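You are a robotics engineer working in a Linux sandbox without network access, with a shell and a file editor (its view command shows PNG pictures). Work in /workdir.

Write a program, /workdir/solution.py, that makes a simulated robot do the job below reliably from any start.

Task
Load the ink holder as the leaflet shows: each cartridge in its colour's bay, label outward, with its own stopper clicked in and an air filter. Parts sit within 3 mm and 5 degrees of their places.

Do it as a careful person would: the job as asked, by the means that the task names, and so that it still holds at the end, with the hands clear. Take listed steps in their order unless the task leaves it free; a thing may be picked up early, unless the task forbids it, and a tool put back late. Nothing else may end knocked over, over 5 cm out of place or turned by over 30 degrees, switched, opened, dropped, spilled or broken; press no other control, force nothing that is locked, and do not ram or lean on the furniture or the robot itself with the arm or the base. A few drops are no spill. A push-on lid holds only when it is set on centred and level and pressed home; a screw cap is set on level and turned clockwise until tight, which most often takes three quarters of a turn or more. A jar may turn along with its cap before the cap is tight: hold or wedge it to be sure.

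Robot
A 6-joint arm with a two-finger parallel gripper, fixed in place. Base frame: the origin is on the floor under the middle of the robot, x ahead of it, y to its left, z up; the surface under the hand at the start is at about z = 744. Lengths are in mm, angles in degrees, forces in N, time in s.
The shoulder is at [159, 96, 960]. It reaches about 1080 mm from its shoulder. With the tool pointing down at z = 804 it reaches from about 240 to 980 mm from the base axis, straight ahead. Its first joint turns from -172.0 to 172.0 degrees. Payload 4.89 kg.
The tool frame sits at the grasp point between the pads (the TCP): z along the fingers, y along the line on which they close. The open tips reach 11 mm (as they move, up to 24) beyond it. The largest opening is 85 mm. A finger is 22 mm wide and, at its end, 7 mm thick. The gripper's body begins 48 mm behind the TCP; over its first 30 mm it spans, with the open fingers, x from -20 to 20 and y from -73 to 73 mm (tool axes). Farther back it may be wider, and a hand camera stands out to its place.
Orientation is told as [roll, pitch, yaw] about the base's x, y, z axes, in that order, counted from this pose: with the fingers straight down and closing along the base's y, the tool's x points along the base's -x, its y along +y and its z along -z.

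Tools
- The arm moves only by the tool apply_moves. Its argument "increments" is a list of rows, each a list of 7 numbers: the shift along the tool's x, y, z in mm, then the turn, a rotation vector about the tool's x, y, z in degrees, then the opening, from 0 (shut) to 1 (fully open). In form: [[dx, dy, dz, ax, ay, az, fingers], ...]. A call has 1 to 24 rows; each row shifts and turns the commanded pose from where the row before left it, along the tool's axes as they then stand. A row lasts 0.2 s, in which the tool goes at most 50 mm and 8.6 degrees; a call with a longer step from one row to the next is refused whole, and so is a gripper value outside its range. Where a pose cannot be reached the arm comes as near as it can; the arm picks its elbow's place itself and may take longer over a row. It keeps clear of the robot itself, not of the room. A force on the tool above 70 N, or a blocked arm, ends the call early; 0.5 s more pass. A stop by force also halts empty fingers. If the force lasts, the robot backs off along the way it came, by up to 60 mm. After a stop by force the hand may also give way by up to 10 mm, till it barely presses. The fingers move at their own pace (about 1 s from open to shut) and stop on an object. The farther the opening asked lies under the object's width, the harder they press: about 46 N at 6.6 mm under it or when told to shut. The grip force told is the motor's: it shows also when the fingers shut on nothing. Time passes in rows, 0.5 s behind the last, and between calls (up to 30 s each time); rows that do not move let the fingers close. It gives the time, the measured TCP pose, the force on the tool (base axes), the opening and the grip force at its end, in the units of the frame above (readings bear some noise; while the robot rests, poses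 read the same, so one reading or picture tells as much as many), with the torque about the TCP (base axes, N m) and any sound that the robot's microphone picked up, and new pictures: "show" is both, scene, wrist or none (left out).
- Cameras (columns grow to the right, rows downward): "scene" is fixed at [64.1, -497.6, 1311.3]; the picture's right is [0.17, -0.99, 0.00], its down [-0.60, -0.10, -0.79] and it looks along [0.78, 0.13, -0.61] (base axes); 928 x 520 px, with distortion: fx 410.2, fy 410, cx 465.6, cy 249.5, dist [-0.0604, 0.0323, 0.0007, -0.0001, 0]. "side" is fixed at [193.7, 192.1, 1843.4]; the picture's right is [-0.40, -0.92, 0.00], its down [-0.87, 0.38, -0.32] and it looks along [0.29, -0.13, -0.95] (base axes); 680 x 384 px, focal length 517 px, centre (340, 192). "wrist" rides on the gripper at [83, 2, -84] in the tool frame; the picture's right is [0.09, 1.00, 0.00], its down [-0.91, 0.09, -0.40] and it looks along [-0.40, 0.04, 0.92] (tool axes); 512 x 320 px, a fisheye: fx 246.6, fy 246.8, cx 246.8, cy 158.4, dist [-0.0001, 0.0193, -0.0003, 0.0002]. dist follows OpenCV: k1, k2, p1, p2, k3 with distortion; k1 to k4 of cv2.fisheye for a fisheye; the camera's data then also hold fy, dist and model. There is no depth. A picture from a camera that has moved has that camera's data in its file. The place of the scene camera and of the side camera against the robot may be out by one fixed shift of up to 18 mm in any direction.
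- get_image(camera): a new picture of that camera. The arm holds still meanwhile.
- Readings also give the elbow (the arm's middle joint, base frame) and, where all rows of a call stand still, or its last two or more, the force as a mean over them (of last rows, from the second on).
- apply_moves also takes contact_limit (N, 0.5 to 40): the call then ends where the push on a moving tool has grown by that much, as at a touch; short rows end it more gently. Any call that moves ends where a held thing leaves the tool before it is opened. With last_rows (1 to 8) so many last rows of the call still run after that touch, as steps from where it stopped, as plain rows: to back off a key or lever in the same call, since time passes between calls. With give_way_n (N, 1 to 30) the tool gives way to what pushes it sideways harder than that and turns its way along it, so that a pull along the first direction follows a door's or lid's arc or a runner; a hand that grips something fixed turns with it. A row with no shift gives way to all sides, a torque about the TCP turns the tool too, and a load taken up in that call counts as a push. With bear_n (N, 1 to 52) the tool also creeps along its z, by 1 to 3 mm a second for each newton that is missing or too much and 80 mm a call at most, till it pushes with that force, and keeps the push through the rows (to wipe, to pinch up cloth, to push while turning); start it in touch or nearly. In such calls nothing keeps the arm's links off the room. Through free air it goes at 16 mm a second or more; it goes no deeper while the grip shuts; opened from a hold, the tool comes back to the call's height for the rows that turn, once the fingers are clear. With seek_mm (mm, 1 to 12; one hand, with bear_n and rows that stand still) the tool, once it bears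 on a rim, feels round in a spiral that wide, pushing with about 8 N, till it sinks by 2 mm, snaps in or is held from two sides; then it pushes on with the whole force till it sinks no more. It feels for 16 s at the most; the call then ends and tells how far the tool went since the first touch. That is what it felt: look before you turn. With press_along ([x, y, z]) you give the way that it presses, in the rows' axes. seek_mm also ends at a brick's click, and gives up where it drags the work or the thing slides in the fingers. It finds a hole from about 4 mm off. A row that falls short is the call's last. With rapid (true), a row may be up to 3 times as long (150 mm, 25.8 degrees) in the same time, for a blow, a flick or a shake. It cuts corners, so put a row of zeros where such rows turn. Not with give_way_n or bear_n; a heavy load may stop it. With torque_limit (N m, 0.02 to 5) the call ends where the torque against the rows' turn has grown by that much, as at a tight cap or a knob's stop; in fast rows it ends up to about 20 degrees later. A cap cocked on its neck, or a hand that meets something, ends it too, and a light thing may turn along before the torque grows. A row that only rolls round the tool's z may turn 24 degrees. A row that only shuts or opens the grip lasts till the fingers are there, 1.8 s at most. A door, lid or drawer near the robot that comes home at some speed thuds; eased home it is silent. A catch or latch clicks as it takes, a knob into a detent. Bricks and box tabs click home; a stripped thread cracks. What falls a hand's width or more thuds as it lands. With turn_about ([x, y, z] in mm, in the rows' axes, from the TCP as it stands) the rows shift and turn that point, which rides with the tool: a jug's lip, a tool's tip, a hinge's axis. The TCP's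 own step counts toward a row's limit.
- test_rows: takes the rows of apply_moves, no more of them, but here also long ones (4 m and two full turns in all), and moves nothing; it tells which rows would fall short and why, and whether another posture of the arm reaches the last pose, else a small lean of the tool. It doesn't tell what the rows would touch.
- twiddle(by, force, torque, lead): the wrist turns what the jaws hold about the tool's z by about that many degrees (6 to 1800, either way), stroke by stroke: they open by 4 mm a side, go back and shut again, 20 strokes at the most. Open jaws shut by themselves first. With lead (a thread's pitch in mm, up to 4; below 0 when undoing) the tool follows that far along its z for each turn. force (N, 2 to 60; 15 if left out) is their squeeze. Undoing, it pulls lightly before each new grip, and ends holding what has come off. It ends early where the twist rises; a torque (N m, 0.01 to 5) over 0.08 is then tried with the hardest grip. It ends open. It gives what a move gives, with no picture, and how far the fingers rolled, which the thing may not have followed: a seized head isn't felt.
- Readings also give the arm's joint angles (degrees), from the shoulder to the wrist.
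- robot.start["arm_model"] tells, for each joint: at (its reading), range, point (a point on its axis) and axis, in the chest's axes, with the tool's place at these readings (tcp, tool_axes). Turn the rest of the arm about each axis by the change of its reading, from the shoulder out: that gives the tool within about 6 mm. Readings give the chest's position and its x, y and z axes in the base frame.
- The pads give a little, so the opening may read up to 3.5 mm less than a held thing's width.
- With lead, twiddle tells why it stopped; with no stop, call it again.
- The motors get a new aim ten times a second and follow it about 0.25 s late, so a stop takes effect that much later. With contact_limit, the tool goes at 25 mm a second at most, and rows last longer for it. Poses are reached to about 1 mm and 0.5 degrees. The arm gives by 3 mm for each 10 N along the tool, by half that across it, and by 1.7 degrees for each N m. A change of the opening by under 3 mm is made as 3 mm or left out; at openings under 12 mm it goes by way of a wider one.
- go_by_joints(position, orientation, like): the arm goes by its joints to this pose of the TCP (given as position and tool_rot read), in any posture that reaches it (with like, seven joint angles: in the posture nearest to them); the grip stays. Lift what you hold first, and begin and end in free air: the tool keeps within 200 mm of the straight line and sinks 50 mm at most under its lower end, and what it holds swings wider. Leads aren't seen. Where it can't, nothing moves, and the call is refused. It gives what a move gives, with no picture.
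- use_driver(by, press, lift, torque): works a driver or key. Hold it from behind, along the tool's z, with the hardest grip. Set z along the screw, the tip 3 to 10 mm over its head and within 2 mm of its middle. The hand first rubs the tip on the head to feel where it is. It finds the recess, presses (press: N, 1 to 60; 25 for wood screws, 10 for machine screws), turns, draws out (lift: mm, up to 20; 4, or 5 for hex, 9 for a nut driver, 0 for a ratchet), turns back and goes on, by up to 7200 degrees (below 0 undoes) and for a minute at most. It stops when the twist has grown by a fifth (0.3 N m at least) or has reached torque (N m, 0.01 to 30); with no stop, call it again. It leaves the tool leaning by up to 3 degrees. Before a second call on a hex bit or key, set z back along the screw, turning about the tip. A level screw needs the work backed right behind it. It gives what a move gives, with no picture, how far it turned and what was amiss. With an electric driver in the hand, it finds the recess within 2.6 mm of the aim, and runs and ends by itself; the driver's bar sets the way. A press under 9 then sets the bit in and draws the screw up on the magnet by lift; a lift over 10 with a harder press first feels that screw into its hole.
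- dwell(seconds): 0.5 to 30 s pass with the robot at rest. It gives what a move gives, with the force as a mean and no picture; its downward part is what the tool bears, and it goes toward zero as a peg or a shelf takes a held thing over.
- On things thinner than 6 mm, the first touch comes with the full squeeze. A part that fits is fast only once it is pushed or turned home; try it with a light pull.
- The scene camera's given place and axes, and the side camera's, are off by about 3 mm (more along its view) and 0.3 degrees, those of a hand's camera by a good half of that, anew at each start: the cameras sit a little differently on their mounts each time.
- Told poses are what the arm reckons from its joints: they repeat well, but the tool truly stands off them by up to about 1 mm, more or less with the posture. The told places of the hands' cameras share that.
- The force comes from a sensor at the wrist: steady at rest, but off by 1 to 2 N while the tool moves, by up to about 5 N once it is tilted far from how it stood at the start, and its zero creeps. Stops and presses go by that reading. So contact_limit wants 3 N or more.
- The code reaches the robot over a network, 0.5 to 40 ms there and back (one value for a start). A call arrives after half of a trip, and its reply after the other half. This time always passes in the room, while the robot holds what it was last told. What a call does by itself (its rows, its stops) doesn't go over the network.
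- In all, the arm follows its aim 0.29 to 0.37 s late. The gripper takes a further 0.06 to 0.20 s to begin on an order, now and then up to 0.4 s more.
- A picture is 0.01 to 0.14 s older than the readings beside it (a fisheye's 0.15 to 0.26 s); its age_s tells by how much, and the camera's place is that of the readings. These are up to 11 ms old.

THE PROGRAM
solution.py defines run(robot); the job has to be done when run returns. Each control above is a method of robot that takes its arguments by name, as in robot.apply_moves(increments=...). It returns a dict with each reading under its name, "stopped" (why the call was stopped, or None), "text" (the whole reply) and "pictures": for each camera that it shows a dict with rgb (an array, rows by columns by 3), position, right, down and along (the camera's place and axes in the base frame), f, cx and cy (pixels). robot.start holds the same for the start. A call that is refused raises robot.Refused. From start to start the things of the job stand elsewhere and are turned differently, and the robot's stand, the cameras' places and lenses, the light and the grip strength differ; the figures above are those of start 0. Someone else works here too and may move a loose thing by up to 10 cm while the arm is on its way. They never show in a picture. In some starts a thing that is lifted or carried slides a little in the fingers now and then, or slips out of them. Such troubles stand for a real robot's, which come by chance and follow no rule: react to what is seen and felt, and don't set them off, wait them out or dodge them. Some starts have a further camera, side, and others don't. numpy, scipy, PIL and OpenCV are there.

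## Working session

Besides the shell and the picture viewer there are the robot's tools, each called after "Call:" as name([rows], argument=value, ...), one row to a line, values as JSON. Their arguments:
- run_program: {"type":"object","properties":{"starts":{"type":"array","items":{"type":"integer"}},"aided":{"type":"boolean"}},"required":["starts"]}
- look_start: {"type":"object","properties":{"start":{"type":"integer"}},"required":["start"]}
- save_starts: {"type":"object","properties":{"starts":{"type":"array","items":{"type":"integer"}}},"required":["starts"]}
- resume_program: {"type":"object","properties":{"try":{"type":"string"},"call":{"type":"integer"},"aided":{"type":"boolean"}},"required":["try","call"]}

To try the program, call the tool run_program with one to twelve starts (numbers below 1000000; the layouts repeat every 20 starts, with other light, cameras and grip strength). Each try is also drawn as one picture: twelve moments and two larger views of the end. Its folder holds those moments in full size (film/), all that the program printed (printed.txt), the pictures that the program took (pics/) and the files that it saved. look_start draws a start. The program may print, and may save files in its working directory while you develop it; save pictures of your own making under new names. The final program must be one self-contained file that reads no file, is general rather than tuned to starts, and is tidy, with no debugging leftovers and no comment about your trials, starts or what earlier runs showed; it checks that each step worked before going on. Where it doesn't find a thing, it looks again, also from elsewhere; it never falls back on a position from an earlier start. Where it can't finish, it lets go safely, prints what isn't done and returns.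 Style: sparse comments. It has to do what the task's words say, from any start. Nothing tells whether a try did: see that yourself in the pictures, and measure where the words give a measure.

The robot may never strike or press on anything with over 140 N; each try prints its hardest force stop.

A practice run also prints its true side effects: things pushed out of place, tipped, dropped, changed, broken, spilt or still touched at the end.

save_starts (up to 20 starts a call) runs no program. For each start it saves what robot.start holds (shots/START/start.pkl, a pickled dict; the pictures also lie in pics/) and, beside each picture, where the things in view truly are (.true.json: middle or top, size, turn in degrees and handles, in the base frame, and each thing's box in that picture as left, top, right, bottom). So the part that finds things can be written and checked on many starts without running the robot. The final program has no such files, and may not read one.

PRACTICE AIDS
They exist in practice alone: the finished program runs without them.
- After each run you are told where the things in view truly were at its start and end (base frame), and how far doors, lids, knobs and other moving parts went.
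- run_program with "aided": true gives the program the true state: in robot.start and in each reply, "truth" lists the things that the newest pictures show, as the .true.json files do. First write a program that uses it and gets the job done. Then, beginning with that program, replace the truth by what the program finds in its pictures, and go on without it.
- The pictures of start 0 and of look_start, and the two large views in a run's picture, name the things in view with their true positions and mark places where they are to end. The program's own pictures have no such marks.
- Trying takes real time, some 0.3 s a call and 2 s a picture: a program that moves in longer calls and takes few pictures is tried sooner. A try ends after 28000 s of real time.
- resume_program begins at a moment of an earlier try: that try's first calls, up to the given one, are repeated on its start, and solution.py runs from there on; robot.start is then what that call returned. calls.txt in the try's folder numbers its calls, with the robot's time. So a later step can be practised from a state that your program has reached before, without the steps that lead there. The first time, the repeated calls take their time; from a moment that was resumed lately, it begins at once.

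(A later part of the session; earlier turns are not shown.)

```bash
cd /workdir && ls && wc -l src/* && cat mk.sh && cat src/a_geom.py src/b_arm.py
```

```text
__pycache__
base.py
cam.py
data
dev.py
emb.py
m1.py
m2.py
m3.py
mk.sh
mont.py
pics
runs
shots
show.py
solution.py
src
start0
survey.py
t1.py
t2.py
t_cal.py
t_cal2.py
t_dist.py
t_hold.py
t_mos.py
v
  144 src/a_geom.py
  164 src/b_arm.py
   61 src/c_edges.py
   65 src/d_holder.py
   96 src/e_cartridge.py
  128 src/f_small.py
   77 src/g_room.py
   28 src/x_close.py
   39 src/x_collect.py
   67 src/x_exp.py
   18 src/x_run.py
  887 total
#!/bin/bash
cd /workdir; cat src/[a-g]_*.py src/x_exp.py src/${1:-x_run}.py > solution.py; python -m py_compile solution.py
"""Loads the ink holder as the leaflet shows: cartridges, then air filters, then stoppers."""
import itertools

import cv2
import numpy as np
from scipy import ndimage
from scipy.optimize import least_squares, linear_sum_assignment, minimize
from scipy.spatial.transform import Rotation

UP = np.array([0.0, 0.0, 1.0])
DOWNWARD = np.diag([-1.0, 1.0, -1.0])
COLOURS = ("black", "cyan", "magenta", "yellow", "orange", "grey")

# Holder frame: origin on the table under its middle, x to its back, y to the left.
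HOLDER = np.array([91.0, 290.0, 45.7])
BAY = np.array([57.3, 29.2])
BAY_X = 6.0
BAY_Y = 47.0 * (2.5 - np.arange(6))
BAY_FLOOR = 12.0
TAB = np.array([19.0, 28.4])
TAB_X = -36.2

# Cartridge frame: origin in the middle of its top, label towards -x.
CARTRIDGE = np.array([56.0, 28.0, 95.0])
PORT_X = {"stopper": -14.5, "filter": 14.5}
PORT_RADIUS = {"stopper": 4.35, "filter": 3.6}


def turn(axis, degrees):
    return Rotation.from_euler(axis, degrees, degrees=True).as_matrix()


def from_rotvec(degrees):
    return cv2.Rodrigues(np.radians(np.asarray(degrees, float)))[0]


def to_rotvec(matrix):
    return Rotation.from_matrix(matrix).as_rotvec(degrees=True)


def unit(v):
    v = np.asarray(v, float)
    return v / (np.linalg.norm(v, axis=-1, keepdims=True) + 1e-12)


def length(v):
    return np.linalg.norm(v, axis=-1)


def heading(v):
    return float(np.degrees(np.arctan2(v[1], v[0])))


def wrap(degrees):
    return (degrees + 180.0) % 360.0 - 180.0


def angle_between(a, b):
    return float(np.degrees(np.arccos(np.clip(unit(a) @ unit(b), -1, 1))))


def lattice(*axes):
    return np.stack(np.meshgrid(*axes, indexing="ij"), -1).reshape(-1, len(axes)).astype(float)


class Pose:
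    def __init__(self, p=(0, 0, 0), R=np.eye(3)):
        self.p, self.R = np.array(p, float), np.array(R, float)

    def __call__(self, points):
        return np.asarray(points, float) @ self.R.T + self.p

    def __matmul__(self, other):
        return Pose(self(other.p), self.R @ other.R)

    def local(self, points):
        return (np.asarray(points, float) - self.p) @ self.R

    def inverse(self):
        return Pose(-self.p @ self.R, self.R.T)

    def shifted(self, by):
        return Pose(self.p + by, self.R)

    def at_height(self, z):
        return Pose([self.p[0], self.p[1], z], self.R)


class View:
    """A picture of the hand's fisheye camera, with the camera's pose."""

    def __init__(self, picture, tool, mount, opening):
        self.rgb = picture["rgb"].astype(np.float32)
        self.tool, self.opening = tool, opening
        self.pose = tool @ mount
        self.focal = np.array([picture["f"], picture["fy"]])
        self.centre = np.array([picture["cx"], picture["cy"]]) - 0.5
        self.dist = picture["dist"]
        self.covered = np.zeros(self.rgb.shape[:2], np.uint8)
        for low, high in finger_boxes(opening):
            self.cover(tool(lattice(*np.linspace(low, high, 3).T)))

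    def stretch(self, angle):
        k, square = self.dist, angle * angle
        return 1 + square * (k[0] + square * (k[1] + square * (k[2] + square * k[3])))

    def project(self, points):
        q = self.pose.local(points)
        across = np.hypot(q[..., 0], q[..., 1]) + 1e-9
        angle = np.arctan2(across, q[..., 2])
        return q[..., :2] * (angle * self.stretch(angle) / across)[..., None] * self.focal + self.centre

    def ray(self, pixels):
        m = (np.asarray(pixels, float) - self.centre) / self.focal
        angle = bent = length(m) + 1e-9
        for _ in range(6):
            angle = bent / self.stretch(angle)
        q = np.concatenate([m * (np.sin(angle) / bent)[..., None], np.cos(angle)[..., None]], -1)
        return q @ self.pose.R.T

    def on_plane(self, pixels, z):
        ray = self.ray(pixels)
        return self.pose.p + ray * ((z - self.pose.p[2]) / np.minimum(ray[..., 2], -0.02))[..., None]

    def inside(self, pixels, margin=3):
        size = np.array(self.rgb.shape[1::-1])
        framed = np.all((pixels > margin) & (pixels < size - 1 - margin), -1)
        return framed & (length((pixels - self.centre) / self.focal) < 1.0)

    def cover(self, points):
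        hull = cv2.convexHull(np.round(self.project(points)).astype(np.int32))
        cv2.fillConvexPoly(self.covered, hull, 1)
        cv2.polylines(self.covered, [hull], True, 1, 4)

    def shows(self, pixels):
        return self.inside(pixels) & (sample(self.covered, pixels) == 0)


def sample(image, pixels):
    flat = np.asarray(pixels, np.float32).reshape(-1, 2)
    count = len(flat)
    flat = np.pad(flat, ((0, -count % 512), (0, 0))).reshape(-1, 512, 2)
    out = cv2.remap(image, flat, None, cv2.INTER_LINEAR, borderMode=cv2.BORDER_REPLICATE)
    return out.reshape(-1, *image.shape[2:])[:count].reshape(np.shape(pixels)[:-1] + image.shape[2:])


FULL_OPENING = 85.0


def tip_reach(opening):
    """How far the fingertips stand beyond the TCP at this opening."""
    return float(np.sqrt(57.5 ** 2 - (opening / 2 - 5.5) ** 2) - 33.0)


def tool_axes(yaw, lean=0.0):
    """Fingers down and the camera behind them, as seen along yaw; lean swings the tips ahead."""
    return turn("z", yaw) @ turn("y", -lean) @ DOWNWARD


def swing_and_yaw(R):
    across = np.cross(-UP, R[:, 2])
    swing = unit(across) * angle_between(-UP, R[:, 2])
    return swing, heading(-from_rotvec(-swing) @ R[:, 0])


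def finger_boxes(opening):
    """Corners (low, high) of boxes round the fingers' parts, in the tool frame."""
    tip, half = tip_reach(opening), opening / 2
    one = np.array([
        [[-11, half, tip - 37.5], [11, half + 7, tip]],
        [[-8, half + 7, tip - 38], [8, half + 13.5, tip - 6]],
        [[-15, half, tip - 60], [15, half + 14, tip - 35]],
        [[-14, half + 14, tip - 60], [14, min(half + 42, 74), tip - 40]],
        [[-20, min(half, 8), -92], [20, min(half + 20, 50), tip - 54]],
        [[-14, 30, -92], [14, 74, -45]],
    ])
    return np.concatenate([one, np.sort(one * [1, -1, 1], axis=1)])


class Kinematics:
    def __init__(self, start, base):
        model = start["arm_model"]
        chest = base @ Pose(start["chest position"], np.array(start["chest axes"]).T)
        self.used = [i for i, axis in enumerate(model["axis"]) if length(axis) > 0.5]
        self.at = np.array(model["at"])[self.used]
        self.limits = np.array(model["range"])[self.used]
        self.points = chest(np.array(model["point"])[self.used])
        self.axes = unit(np.array(model["axis"])[self.used]) @ chest.R.T
        self.tool = chest @ Pose(model["tcp"], np.array(model["tool_axes"]).T)

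    def forward(self, joints):
        frame, points, axes = Pose(), [], []
        for point, axis, change in zip(self.points, self.axes, joints - self.at):
            points.append(frame(point))
            axes.append(frame.R @ axis)
            R = from_rotvec(axis * change)
            frame = frame @ Pose(point - R @ point, R)
        return frame @ self.tool, np.array(points), np.array(axes)

    def bearing(self, point):
        """The first joint's angle with the tool pointing down at this point."""
        def aim(p):
            offset = (p - self.points[0])[:2]
            return heading(offset) - np.degrees(np.arcsin(min(1.0, 127.0 / length(offset))))
        return self.at[0] + aim(point) - aim(self.tool.p)

    def solve(self, pose, margin=3.0):
        """Joint angles for a pose in the starting posture, or None if it is out of reach."""
        first = self.bearing(pose([0, 0, -240]))
        joints = np.array([first, 20, 100, 120, 90, wrap(first - swing_and_yaw(pose.R)[1])])
        for _ in range(25):
            tool, points, axes = self.forward(joints)
            error = np.r_[(pose.p - tool.p) / 300, np.radians(to_rotvec(pose.R @ tool.R.T))]
            if length(error) < 1e-3:
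                joints[-1] = wrap(joints[-1])
                free = np.all((joints > self.limits[:, 0] + margin) & (joints < self.limits[:, 1] - margin))
                return joints if free and joints[2] > 14 else None
            J = np.vstack([np.cross(axes, tool.p - points).T / 300, axes.T])
            step = np.degrees(np.linalg.solve(J.T @ J + 1e-4 * np.eye(6), J.T @ error))
            joints = joints + step * min(1.0, 25 / np.abs(step).max())
        return None


class Arm:
    """Moves in absolute poses and keeps track of the pose that the robot was last told."""

    def __init__(self, robot):
        self.robot = robot
        self.base = Pose()
        self.kinematics = Kinematics(robot.start, self.base)
        self.note(robot.start)
        self.aim, self.trust = self.tool, 1
        self.asked = FULL_OPENING
        picture = robot.start["pictures"]["wrist"]
        axes = np.array([picture["right"], picture["down"], picture["along"]]).T
        self.mount = self.tool.inverse() @ Pose(picture["position"], Rotation.from_matrix(axes).as_matrix())

    def work_in(self, frame):
        """From now on poses are given in this frame."""
        self.base, self.aim = frame.inverse() @ self.base, frame.inverse() @ self.aim
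        self.kinematics = Kinematics(self.robot.start, self.base)
        self.note(self.reply)

    def note(self, reply):
        self.reply = reply
        [print('SOUND',l) for l in reply.get('text','').split('\n') if 'click' in l or 'sound' in l or 'hear' in l] #DBG
        self.tool = self.base @ Pose(reply["position"], turn("xyz", reply["tool_rot"]) @ DOWNWARD)
        self.joints = np.array(reply["joint angles"])[self.kinematics.used]
        self.width = reply["gripper_width"]
        self.force = self.base.R @ reply.get("mean force", reply["contact_force"])

    def send(self, poses, **options):
        """Runs through the poses, one a row. False if it was stopped on the way."""
        for first in range(0, len(poses), 24):
            rows = []
            for pose in poses[first:first + 24]:
                step = self.aim.inverse() @ pose
                rows.append([float(v) for v in (*step.p, *to_rotvec(step.R), self.asked / FULL_OPENING)])
                self.aim = pose
            self.note(self.robot.apply_moves(increments=rows, **options))
            astray = length(self.tool.p - self.aim.p) > 3 or length(to_rotvec(self.tool.R @ self.aim.R.T)) > 1.5
            self.trust = 1 if self.reply["stopped"] or astray or "bear_n" in options else min(self.trust + 1, 6)
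            give = self.tool.R @ (self.force @ self.tool.R * [0.15, 0.15, 0.3])
            measured = self.tool.p - (give if length(self.force) > 6 else 0)
            self.aim = Pose(self.aim.p + (measured - self.aim.p) / self.trust,
                            from_rotvec(to_rotvec(self.tool.R @ self.aim.R.T) / self.trust) @ self.aim.R)
            if self.reply["stopped"]:
                return False
        return True

    def between(self, a, b, step):
        """Poses along a straight line; a wide turn goes the way round that the joints allow."""
        spin = to_rotvec(b.R @ a.R.T)
        u, v = self.kinematics.solve(a, -5), self.kinematics.solve(b, -5)
        direct = u is None or v is None or (length(spin) < 15 and abs(v[-1] - u[-1]) < 180)
        count = int(max(length(b.p - a.p) / step, length(spin) / 8)) + 1
        while True:
            poses = [Pose(a.p + t * (b.p - a.p),
                          from_rotvec(t * spin) @ a.R if direct else self.kinematics.forward(u + t * (v - u))[0].R)
                     for t in np.linspace(0, 1, count + 1)]
            if all(length(to_rotvec(p.R.T @ q.R)) < 8.2 for p, q in zip(poses, poses[1:])):
                return poses[1:]
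            count += 1

    def move(self, *targets, step=40.0, **options):
        poses = []
        for a, b in zip((self.aim, *targets), targets):
            poses += self.between(a, b, step) + [b]
        return self.send(poses, **options)

    def settle(self, target, point=(0, 0, 0), tolerance=0.3):
        """Trims what the joints' friction leaves of the way to a pose, as measured at a point of the tool."""
        for _ in range(5):
            error = (target(point) - self.tool(point)) * [1, 1, 0]
            if _ in (0,4) or length(error)<tolerance: print("   settle",_, np.round(target(point) - self.tool(point), 2), np.round(to_rotvec(target.R @ self.tool.R.T), 2)) #DBG
            if length(error) < tolerance:
                break
            trimmed = self.aim.shifted(0.7 * error)
            self.send([trimmed.shifted(3 * UP), trimmed.shifted(3 * UP), trimmed, trimmed])

    def jaws(self, opening):
        self.asked = float(np.clip(opening, 0, FULL_OPENING))
        self.send([self.aim] * 3)
        return self.width

    def look(self):
        self.send([self.aim] * 2, show="wrist")
        return View(self.reply["pictures"]["wrist"], self.tool, self.mount, self.width)
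```

```bash
cd /workdir && cat src/c_edges.py src/d_holder.py src/e_cartridge.py
```

```text
def outline(corners, spacing=3.0, closed=True, trim=1.5):
    """Points along a polygon's sides, each with a second one a little further on."""
    corners = np.asarray(corners, float)
    pairs = []
    for a, b in zip(corners, np.roll(corners, -1, 0) if closed else corners[1:]):
        along = np.linspace(trim, length(b - a) - trim, max(2, int(length(b - a) / spacing)))
        points = a + along[:, None] * unit(b - a)
        pairs.append(np.stack([points, points + 0.2 * unit(b - a)], 1))
    return np.concatenate(pairs)


def rectangle(middle, size):
    return np.asarray(middle) + np.array([[-1, -1, 0], [1, -1, 0], [1, 1, 0], [-1, 1, 0]]) * np.r_[size[:2], 0] / 2


def circle(middle, radius, count=20):
    angles = np.linspace(0, 2 * np.pi, count, endpoint=False)[:, None] + [0, 0.03]
    return np.asarray(middle) + radius * np.stack([np.cos(angles), np.sin(angles), 0 * angles], -1)


def find_edges(view, pairs, reach, brighter=0, weakest=4.0):
    """Looks across projected model edges for the picture's edge.

    brighter is 1 where the side to the edge's left is the lighter one, -1 for the other, 0 for either.
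    Gives the pixels found, the edges' normals and which of them count.
    """
    pixels = view.project(pairs)
    start, along = pixels[:, 0], unit(pixels[:, 1] - pixels[:, 0])
    normal = along[:, ::-1] * [1, -1]
    steps = np.arange(-reach - 1, reach + 1.01, 0.5)
    line = start[:, None] + steps[:, None] * normal[:, None]
    profile = sum(sample(view.rgb, line + side * along[:, None]) for side in (-1, 0, 1)) / 3
    slope = ndimage.gaussian_filter1d(profile, 1.2, axis=1, order=1, mode="nearest") * 2
    strength = length(slope) / np.sqrt(3) * (np.reshape(brighter, (-1, 1)) * slope.sum(-1) >= 0)
    favoured = strength * np.exp(-0.5 * (steps / reach) ** 2)
    peaks = (strength[:, 1:-1] >= strength[:, :-2]) & (strength[:, 1:-1] >= strength[:, 2:])
    best = (favoured[:, 1:-1] * peaks).argmax(1) + 1
    rows = np.arange(len(best))
    before, top, after = (strength[rows, best + k] for k in (-1, 0, 1))
    offset = steps[best] + np.clip(0.25 * (before - after) / (before + after - 2 * top - 1e-6), -0.25, 0.25)
    good = peaks[rows, best - 1] & (top > weakest) & view.inside(start)
    return start + offset[:, None] * normal, normal, good


def edge_errors(view, points, found):
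    pixels, normal, good = found
    return ((view.project(points) - pixels) * normal).sum(-1)[good]


def robust_fit(errors, start, scale, spread=None, rounds=3):
    """Gauss-Newton steps that discount errors beyond scale; spread ties the values to zero."""
    x = np.array(start, float)
    tie = np.zeros(len(x)) if spread is None else 1 / np.square(spread)
    for _ in range(rounds):
        e = errors(x)
        J = np.stack([(errors(x + d) - e) / 0.01 for d in 0.01 * np.eye(len(x))], 1)
        weighted = J.T / (1 + (e / scale) ** 2)
        x -= np.linalg.solve(weighted @ J + np.diag(tie + 0.01), weighted @ e + tie * x)
    return x


def plan_view(view, image, frame, xs, ys):
    """The picture as it falls on the frame's x-y plane, and where it is known."""
    pixels = view.project(frame(lattice(xs, ys, [0]).reshape(len(xs), len(ys), 3)))
    return sample(image, pixels), view.shows(pixels)


def spot_holder(view, top):
    """The best match for the holder's top on a level plane: (score, pose of the holder)."""
    def relief(image):
        image = np.log(image + 0.03)
        return cv2.GaussianBlur(image, (0, 0), 1) - 0.7 * cv2.GaussianBlur(image, (0, 0), 7)

    x, y = np.arange(-60, 61, 3.0)[:, None], np.arange(-162, 163, 3.0)[None]
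    aside = np.abs(y[..., None] - BAY_Y).min(-1)
    pattern = np.full((x.size, y.size), 0.8, np.float32)
    pattern[(abs(x) < HOLDER[0] / 2) & (abs(y) < HOLDER[1] / 2)] = 0.3
    pattern[(abs(x - BAY_X) < BAY[0] / 2) & (aside < BAY[1] / 2)] = 0.1
    pattern[(abs(x - TAB_X) < TAB[0] / 2) & (aside < TAB[1] / 2)] = 0.7
    xs, ys = np.arange(-360, 360, 3.0), np.arange(-510, 510, 3.0)
    matches = []
    for yaw in range(-45, 46, 2):
        frame = Pose(view.on_plane(view.centre, top), turn("z", yaw))
        image, _ = plan_view(view, view.rgb.max(-1) / 255, frame, xs, ys)
        score = cv2.matchTemplate(relief(image), relief(pattern), cv2.TM_CCOEFF_NORMED)
        i, j = np.unravel_index(score.argmax(), score.shape)
        middle = frame([xs[i + x.size // 2], ys[j + y.size // 2], -HOLDER[2]])
        matches.append((score[i, j], Pose(middle, frame.R)))
    return max(matches, key=lambda match: match[0])


def pad_edges(opening):
    inner, outer, tip = opening / 2 + 0.25, opening / 2 + 6.6, tip_reach(opening)
    one = outline([[11, outer, tip - 7], [11, outer, tip], [11, inner, tip], [-11, inner, tip],
                   [-11, inner, tip - 25]], 2.0, closed=False)
    return np.concatenate([one, one * [1, -1, 1]])


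def fit_holder(views, holder, mount):
    """Refines the holder's pose together with the camera's seat on the hand; also gives the share of edges met."""
    rims = np.concatenate([outline(rectangle([BAY_X, y, HOLDER[2]], BAY), 6) for y in BAY_Y])
    tabs = np.concatenate([outline(rectangle([TAB_X, y, HOLDER[2] + 0.45], TAB), 6, closed=False) for y in BAY_Y])
    edges, brighter = np.concatenate([rims, tabs]), np.r_[-np.ones(len(rims)), np.ones(len(tabs))]
    pads = pad_edges(views[0].opening)

    def adopt(x):
        seat = Pose(mount.p + x[4:7], from_rotvec(x[7:]) @ mount.R)
        for view in views:
            view.pose = view.tool @ seat
        return holder @ Pose(x[:3], from_rotvec(x[3] * UP)), seat

    def errors(x):
        points = adopt(x)[0](edges[:, 0])
        return np.concatenate([edge_errors(view, points, found) for view, found in zip(views, on_holder)]
                              + [edge_errors(view, view.tool(pads[:, 0]), found) for view, found in zip(views, on_pads)])

    x = np.zeros(10)
    for reach in (14, 10, 6, 4, 2, 2):
        placed = adopt(x)[0](edges)
        on_holder = [find_edges(view, placed, reach, brighter, 2.5) for view in views]
        on_holder = [(pixels, normal, good & views[0].shows(pixels)) for pixels, normal, good in on_holder]
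        on_pads = [find_edges(view, view.tool(pads), reach, 0, 8) for view in views] if reach < 5 else []
        x = robust_fit(errors, x, reach / 5, np.r_[[99] * 4, np.repeat([5, 0.15], 3) * (1 if reach < 8 else 0.001)])
    return *adopt(x), np.sum(np.abs(errors(x)) < 0.7) / (len(views) * (len(edges) + len(pads)))


def consensus(layers, known, share=0.5, fewest=2):
    """The value that this share of the views stay under, among those that know the place."""
    count = np.sum(known, 0)
    ordered = np.sort(np.where(known, layers, np.inf), 0)
    rank = (share * np.maximum(count - 1, 0)).astype(int)
    return np.where(count >= fewest, np.take_along_axis(ordered, rank[None], 0)[0], 0)


def peaks(score, xs, ys, apart, lowest):
    window = int(2 * apart / (xs[1] - xs[0])) | 1
    i, j = np.nonzero((score == ndimage.maximum_filter(score, window)) & (score > lowest))
    order = np.argsort(-score[i, j])
    return np.stack([xs[i], ys[j]], 1)[order], score[i, j][order]


def steep(view, xs, ys, z, slope=1.0):
    return np.hypot(xs[:, None] - view.pose.p[0], ys - view.pose.p[1]) < slope * (view.pose.p[2] - z)


def top_edges():
    rings = [circle([PORT_X[kind], 0, 0], PORT_RADIUS[kind], 16) for kind in PORT_X]
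    edges = np.concatenate(rings + [outline(rectangle([0, 0, 0], CARTRIDGE), 4, trim=3)])
    return edges, np.where(np.arange(len(edges)) < 32, -1, 0)


def fit_edges(views, pose, edges, brighter, reaches, spread):
    """Moves a pose till its edges meet the pictures'; spread bounds shifts and turns. Also gives the share met."""
    def moved(x):
        return pose @ Pose(x[:3], from_rotvec(x[3:]))

    def errors(x):
        points = moved(x)(edges[:, 0])
        return np.concatenate([edge_errors(view, points, one) for view, one in zip(views, found)])

    x = np.zeros(6)
    for reach in reaches:
        shown = [view.shows(view.project(moved(x)(edges[:, 0]))) for view in views]
        found = [find_edges(view, moved(x)(edges), reach, brighter, 3.0) for view in views]
        found = [(pixels, normal, good & mask) for (pixels, normal, good), mask in zip(found, shown)]
        x = robust_fit(errors, x, reach / 4, spread)
    return moved(x), np.sum(np.abs(errors(x)) < 0.8) / max(np.sum(shown), len(edges) / 2)


def fit_top(views, pose):
    """Fits a cartridge's level top; the wider of its two ports is at the label's end."""
    edges, brighter = top_edges()
    spread = [9, 9, 0.01, 0.01, 0.01, 9]
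    pose, _ = fit_edges(views, pose, edges, brighter, (4, 2), spread)
    darkness = np.zeros(2)
    for view in views:
        rings = view.project(pose([[circle([x, 0, 0], r)[:, 0] for r in (2.3, 4.0, 7.0)] for x in PORT_X.values()]))
        if view.shows(rings).all():
            inner, rim, outer = sample(view.rgb, rings).mean((2, 3)).T
            darkness += (outer - rim) / max(np.mean(outer - inner), 10)
    if darkness[0] < darkness[1]:
        pose = pose @ Pose(R=turn("z", 180))
    return fit_edges(views, pose, edges, brighter, (2, 2), spread)


def find_tops(views, low, high, z=CARTRIDGE[2]):
    """The poses of upright cartridges between two corners, found by their pairs of ports."""
    xs, ys = np.arange(low[0], high[0], 1.5), np.arange(low[1], high[1], 1.5)
    ring = np.hypot(*np.mgrid[-6:7, -6:7])
    layers, known = [], []
    for view in views:
        image, shown = plan_view(view, view.rgb.min(-1), Pose(z * UP), xs, ys)
        around = cv2.erode(image, np.uint8((ring > 5) & (ring < 6.3)))
        layers.append((around - cv2.GaussianBlur(image, (0, 0), 1)) / (around + 20))
        known.append(shown & steep(view, xs, ys, z))
    ports, _ = peaks(consensus(layers, known, 0.4, min(2, len(views))), xs, ys, 8, 0.1)
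    tops = []
    for a, b in itertools.combinations(ports[:60], 2):
        if abs(length(b - a) - 2 * PORT_X["filter"]) < 3:
            guess = Pose([*(a + b) / 2, z], turn("z", heading(b - a)))
            near = sorted(views, key=lambda view: length(view.pose.p - guess.p))
            near = [view for view in near if view.shows(view.project(guess.p))][:4]
            tops += [fit_top(near, guess)] if near else []
    kept = []
    for pose, share in sorted(tops, key=lambda top: -top[1]):
        if share > 0.55 and all(length(pose.p - other.p) > 26 for other in kept):
            kept.append(pose)
            pose.share = share
    return kept


def body_colour(views, pose):
    """The colour of a cartridge's broad sides, as a share of its top's white."""
    seen = []
    for view, side in itertools.product(views, (-1, 1)):
        white = view.project(pose(lattice([-4, 0, 4], [-8, 0, 8], [0])))
        body = view.project(pose(lattice([-18, 0, 18], [side * CARTRIDGE[1] / 2], [-25, -35, -45])))
        if side * unit(pose.local(view.pose.p) - [0, side * CARTRIDGE[1] / 2, 0])[1] > 0.15 and view.shows(np.r_[white, body]).all():
            seen.append(np.median(sample(view.rgb, body), 0) / np.median(sample(view.rgb, white), 0))
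    return np.median(seen, 0) if seen else None
```

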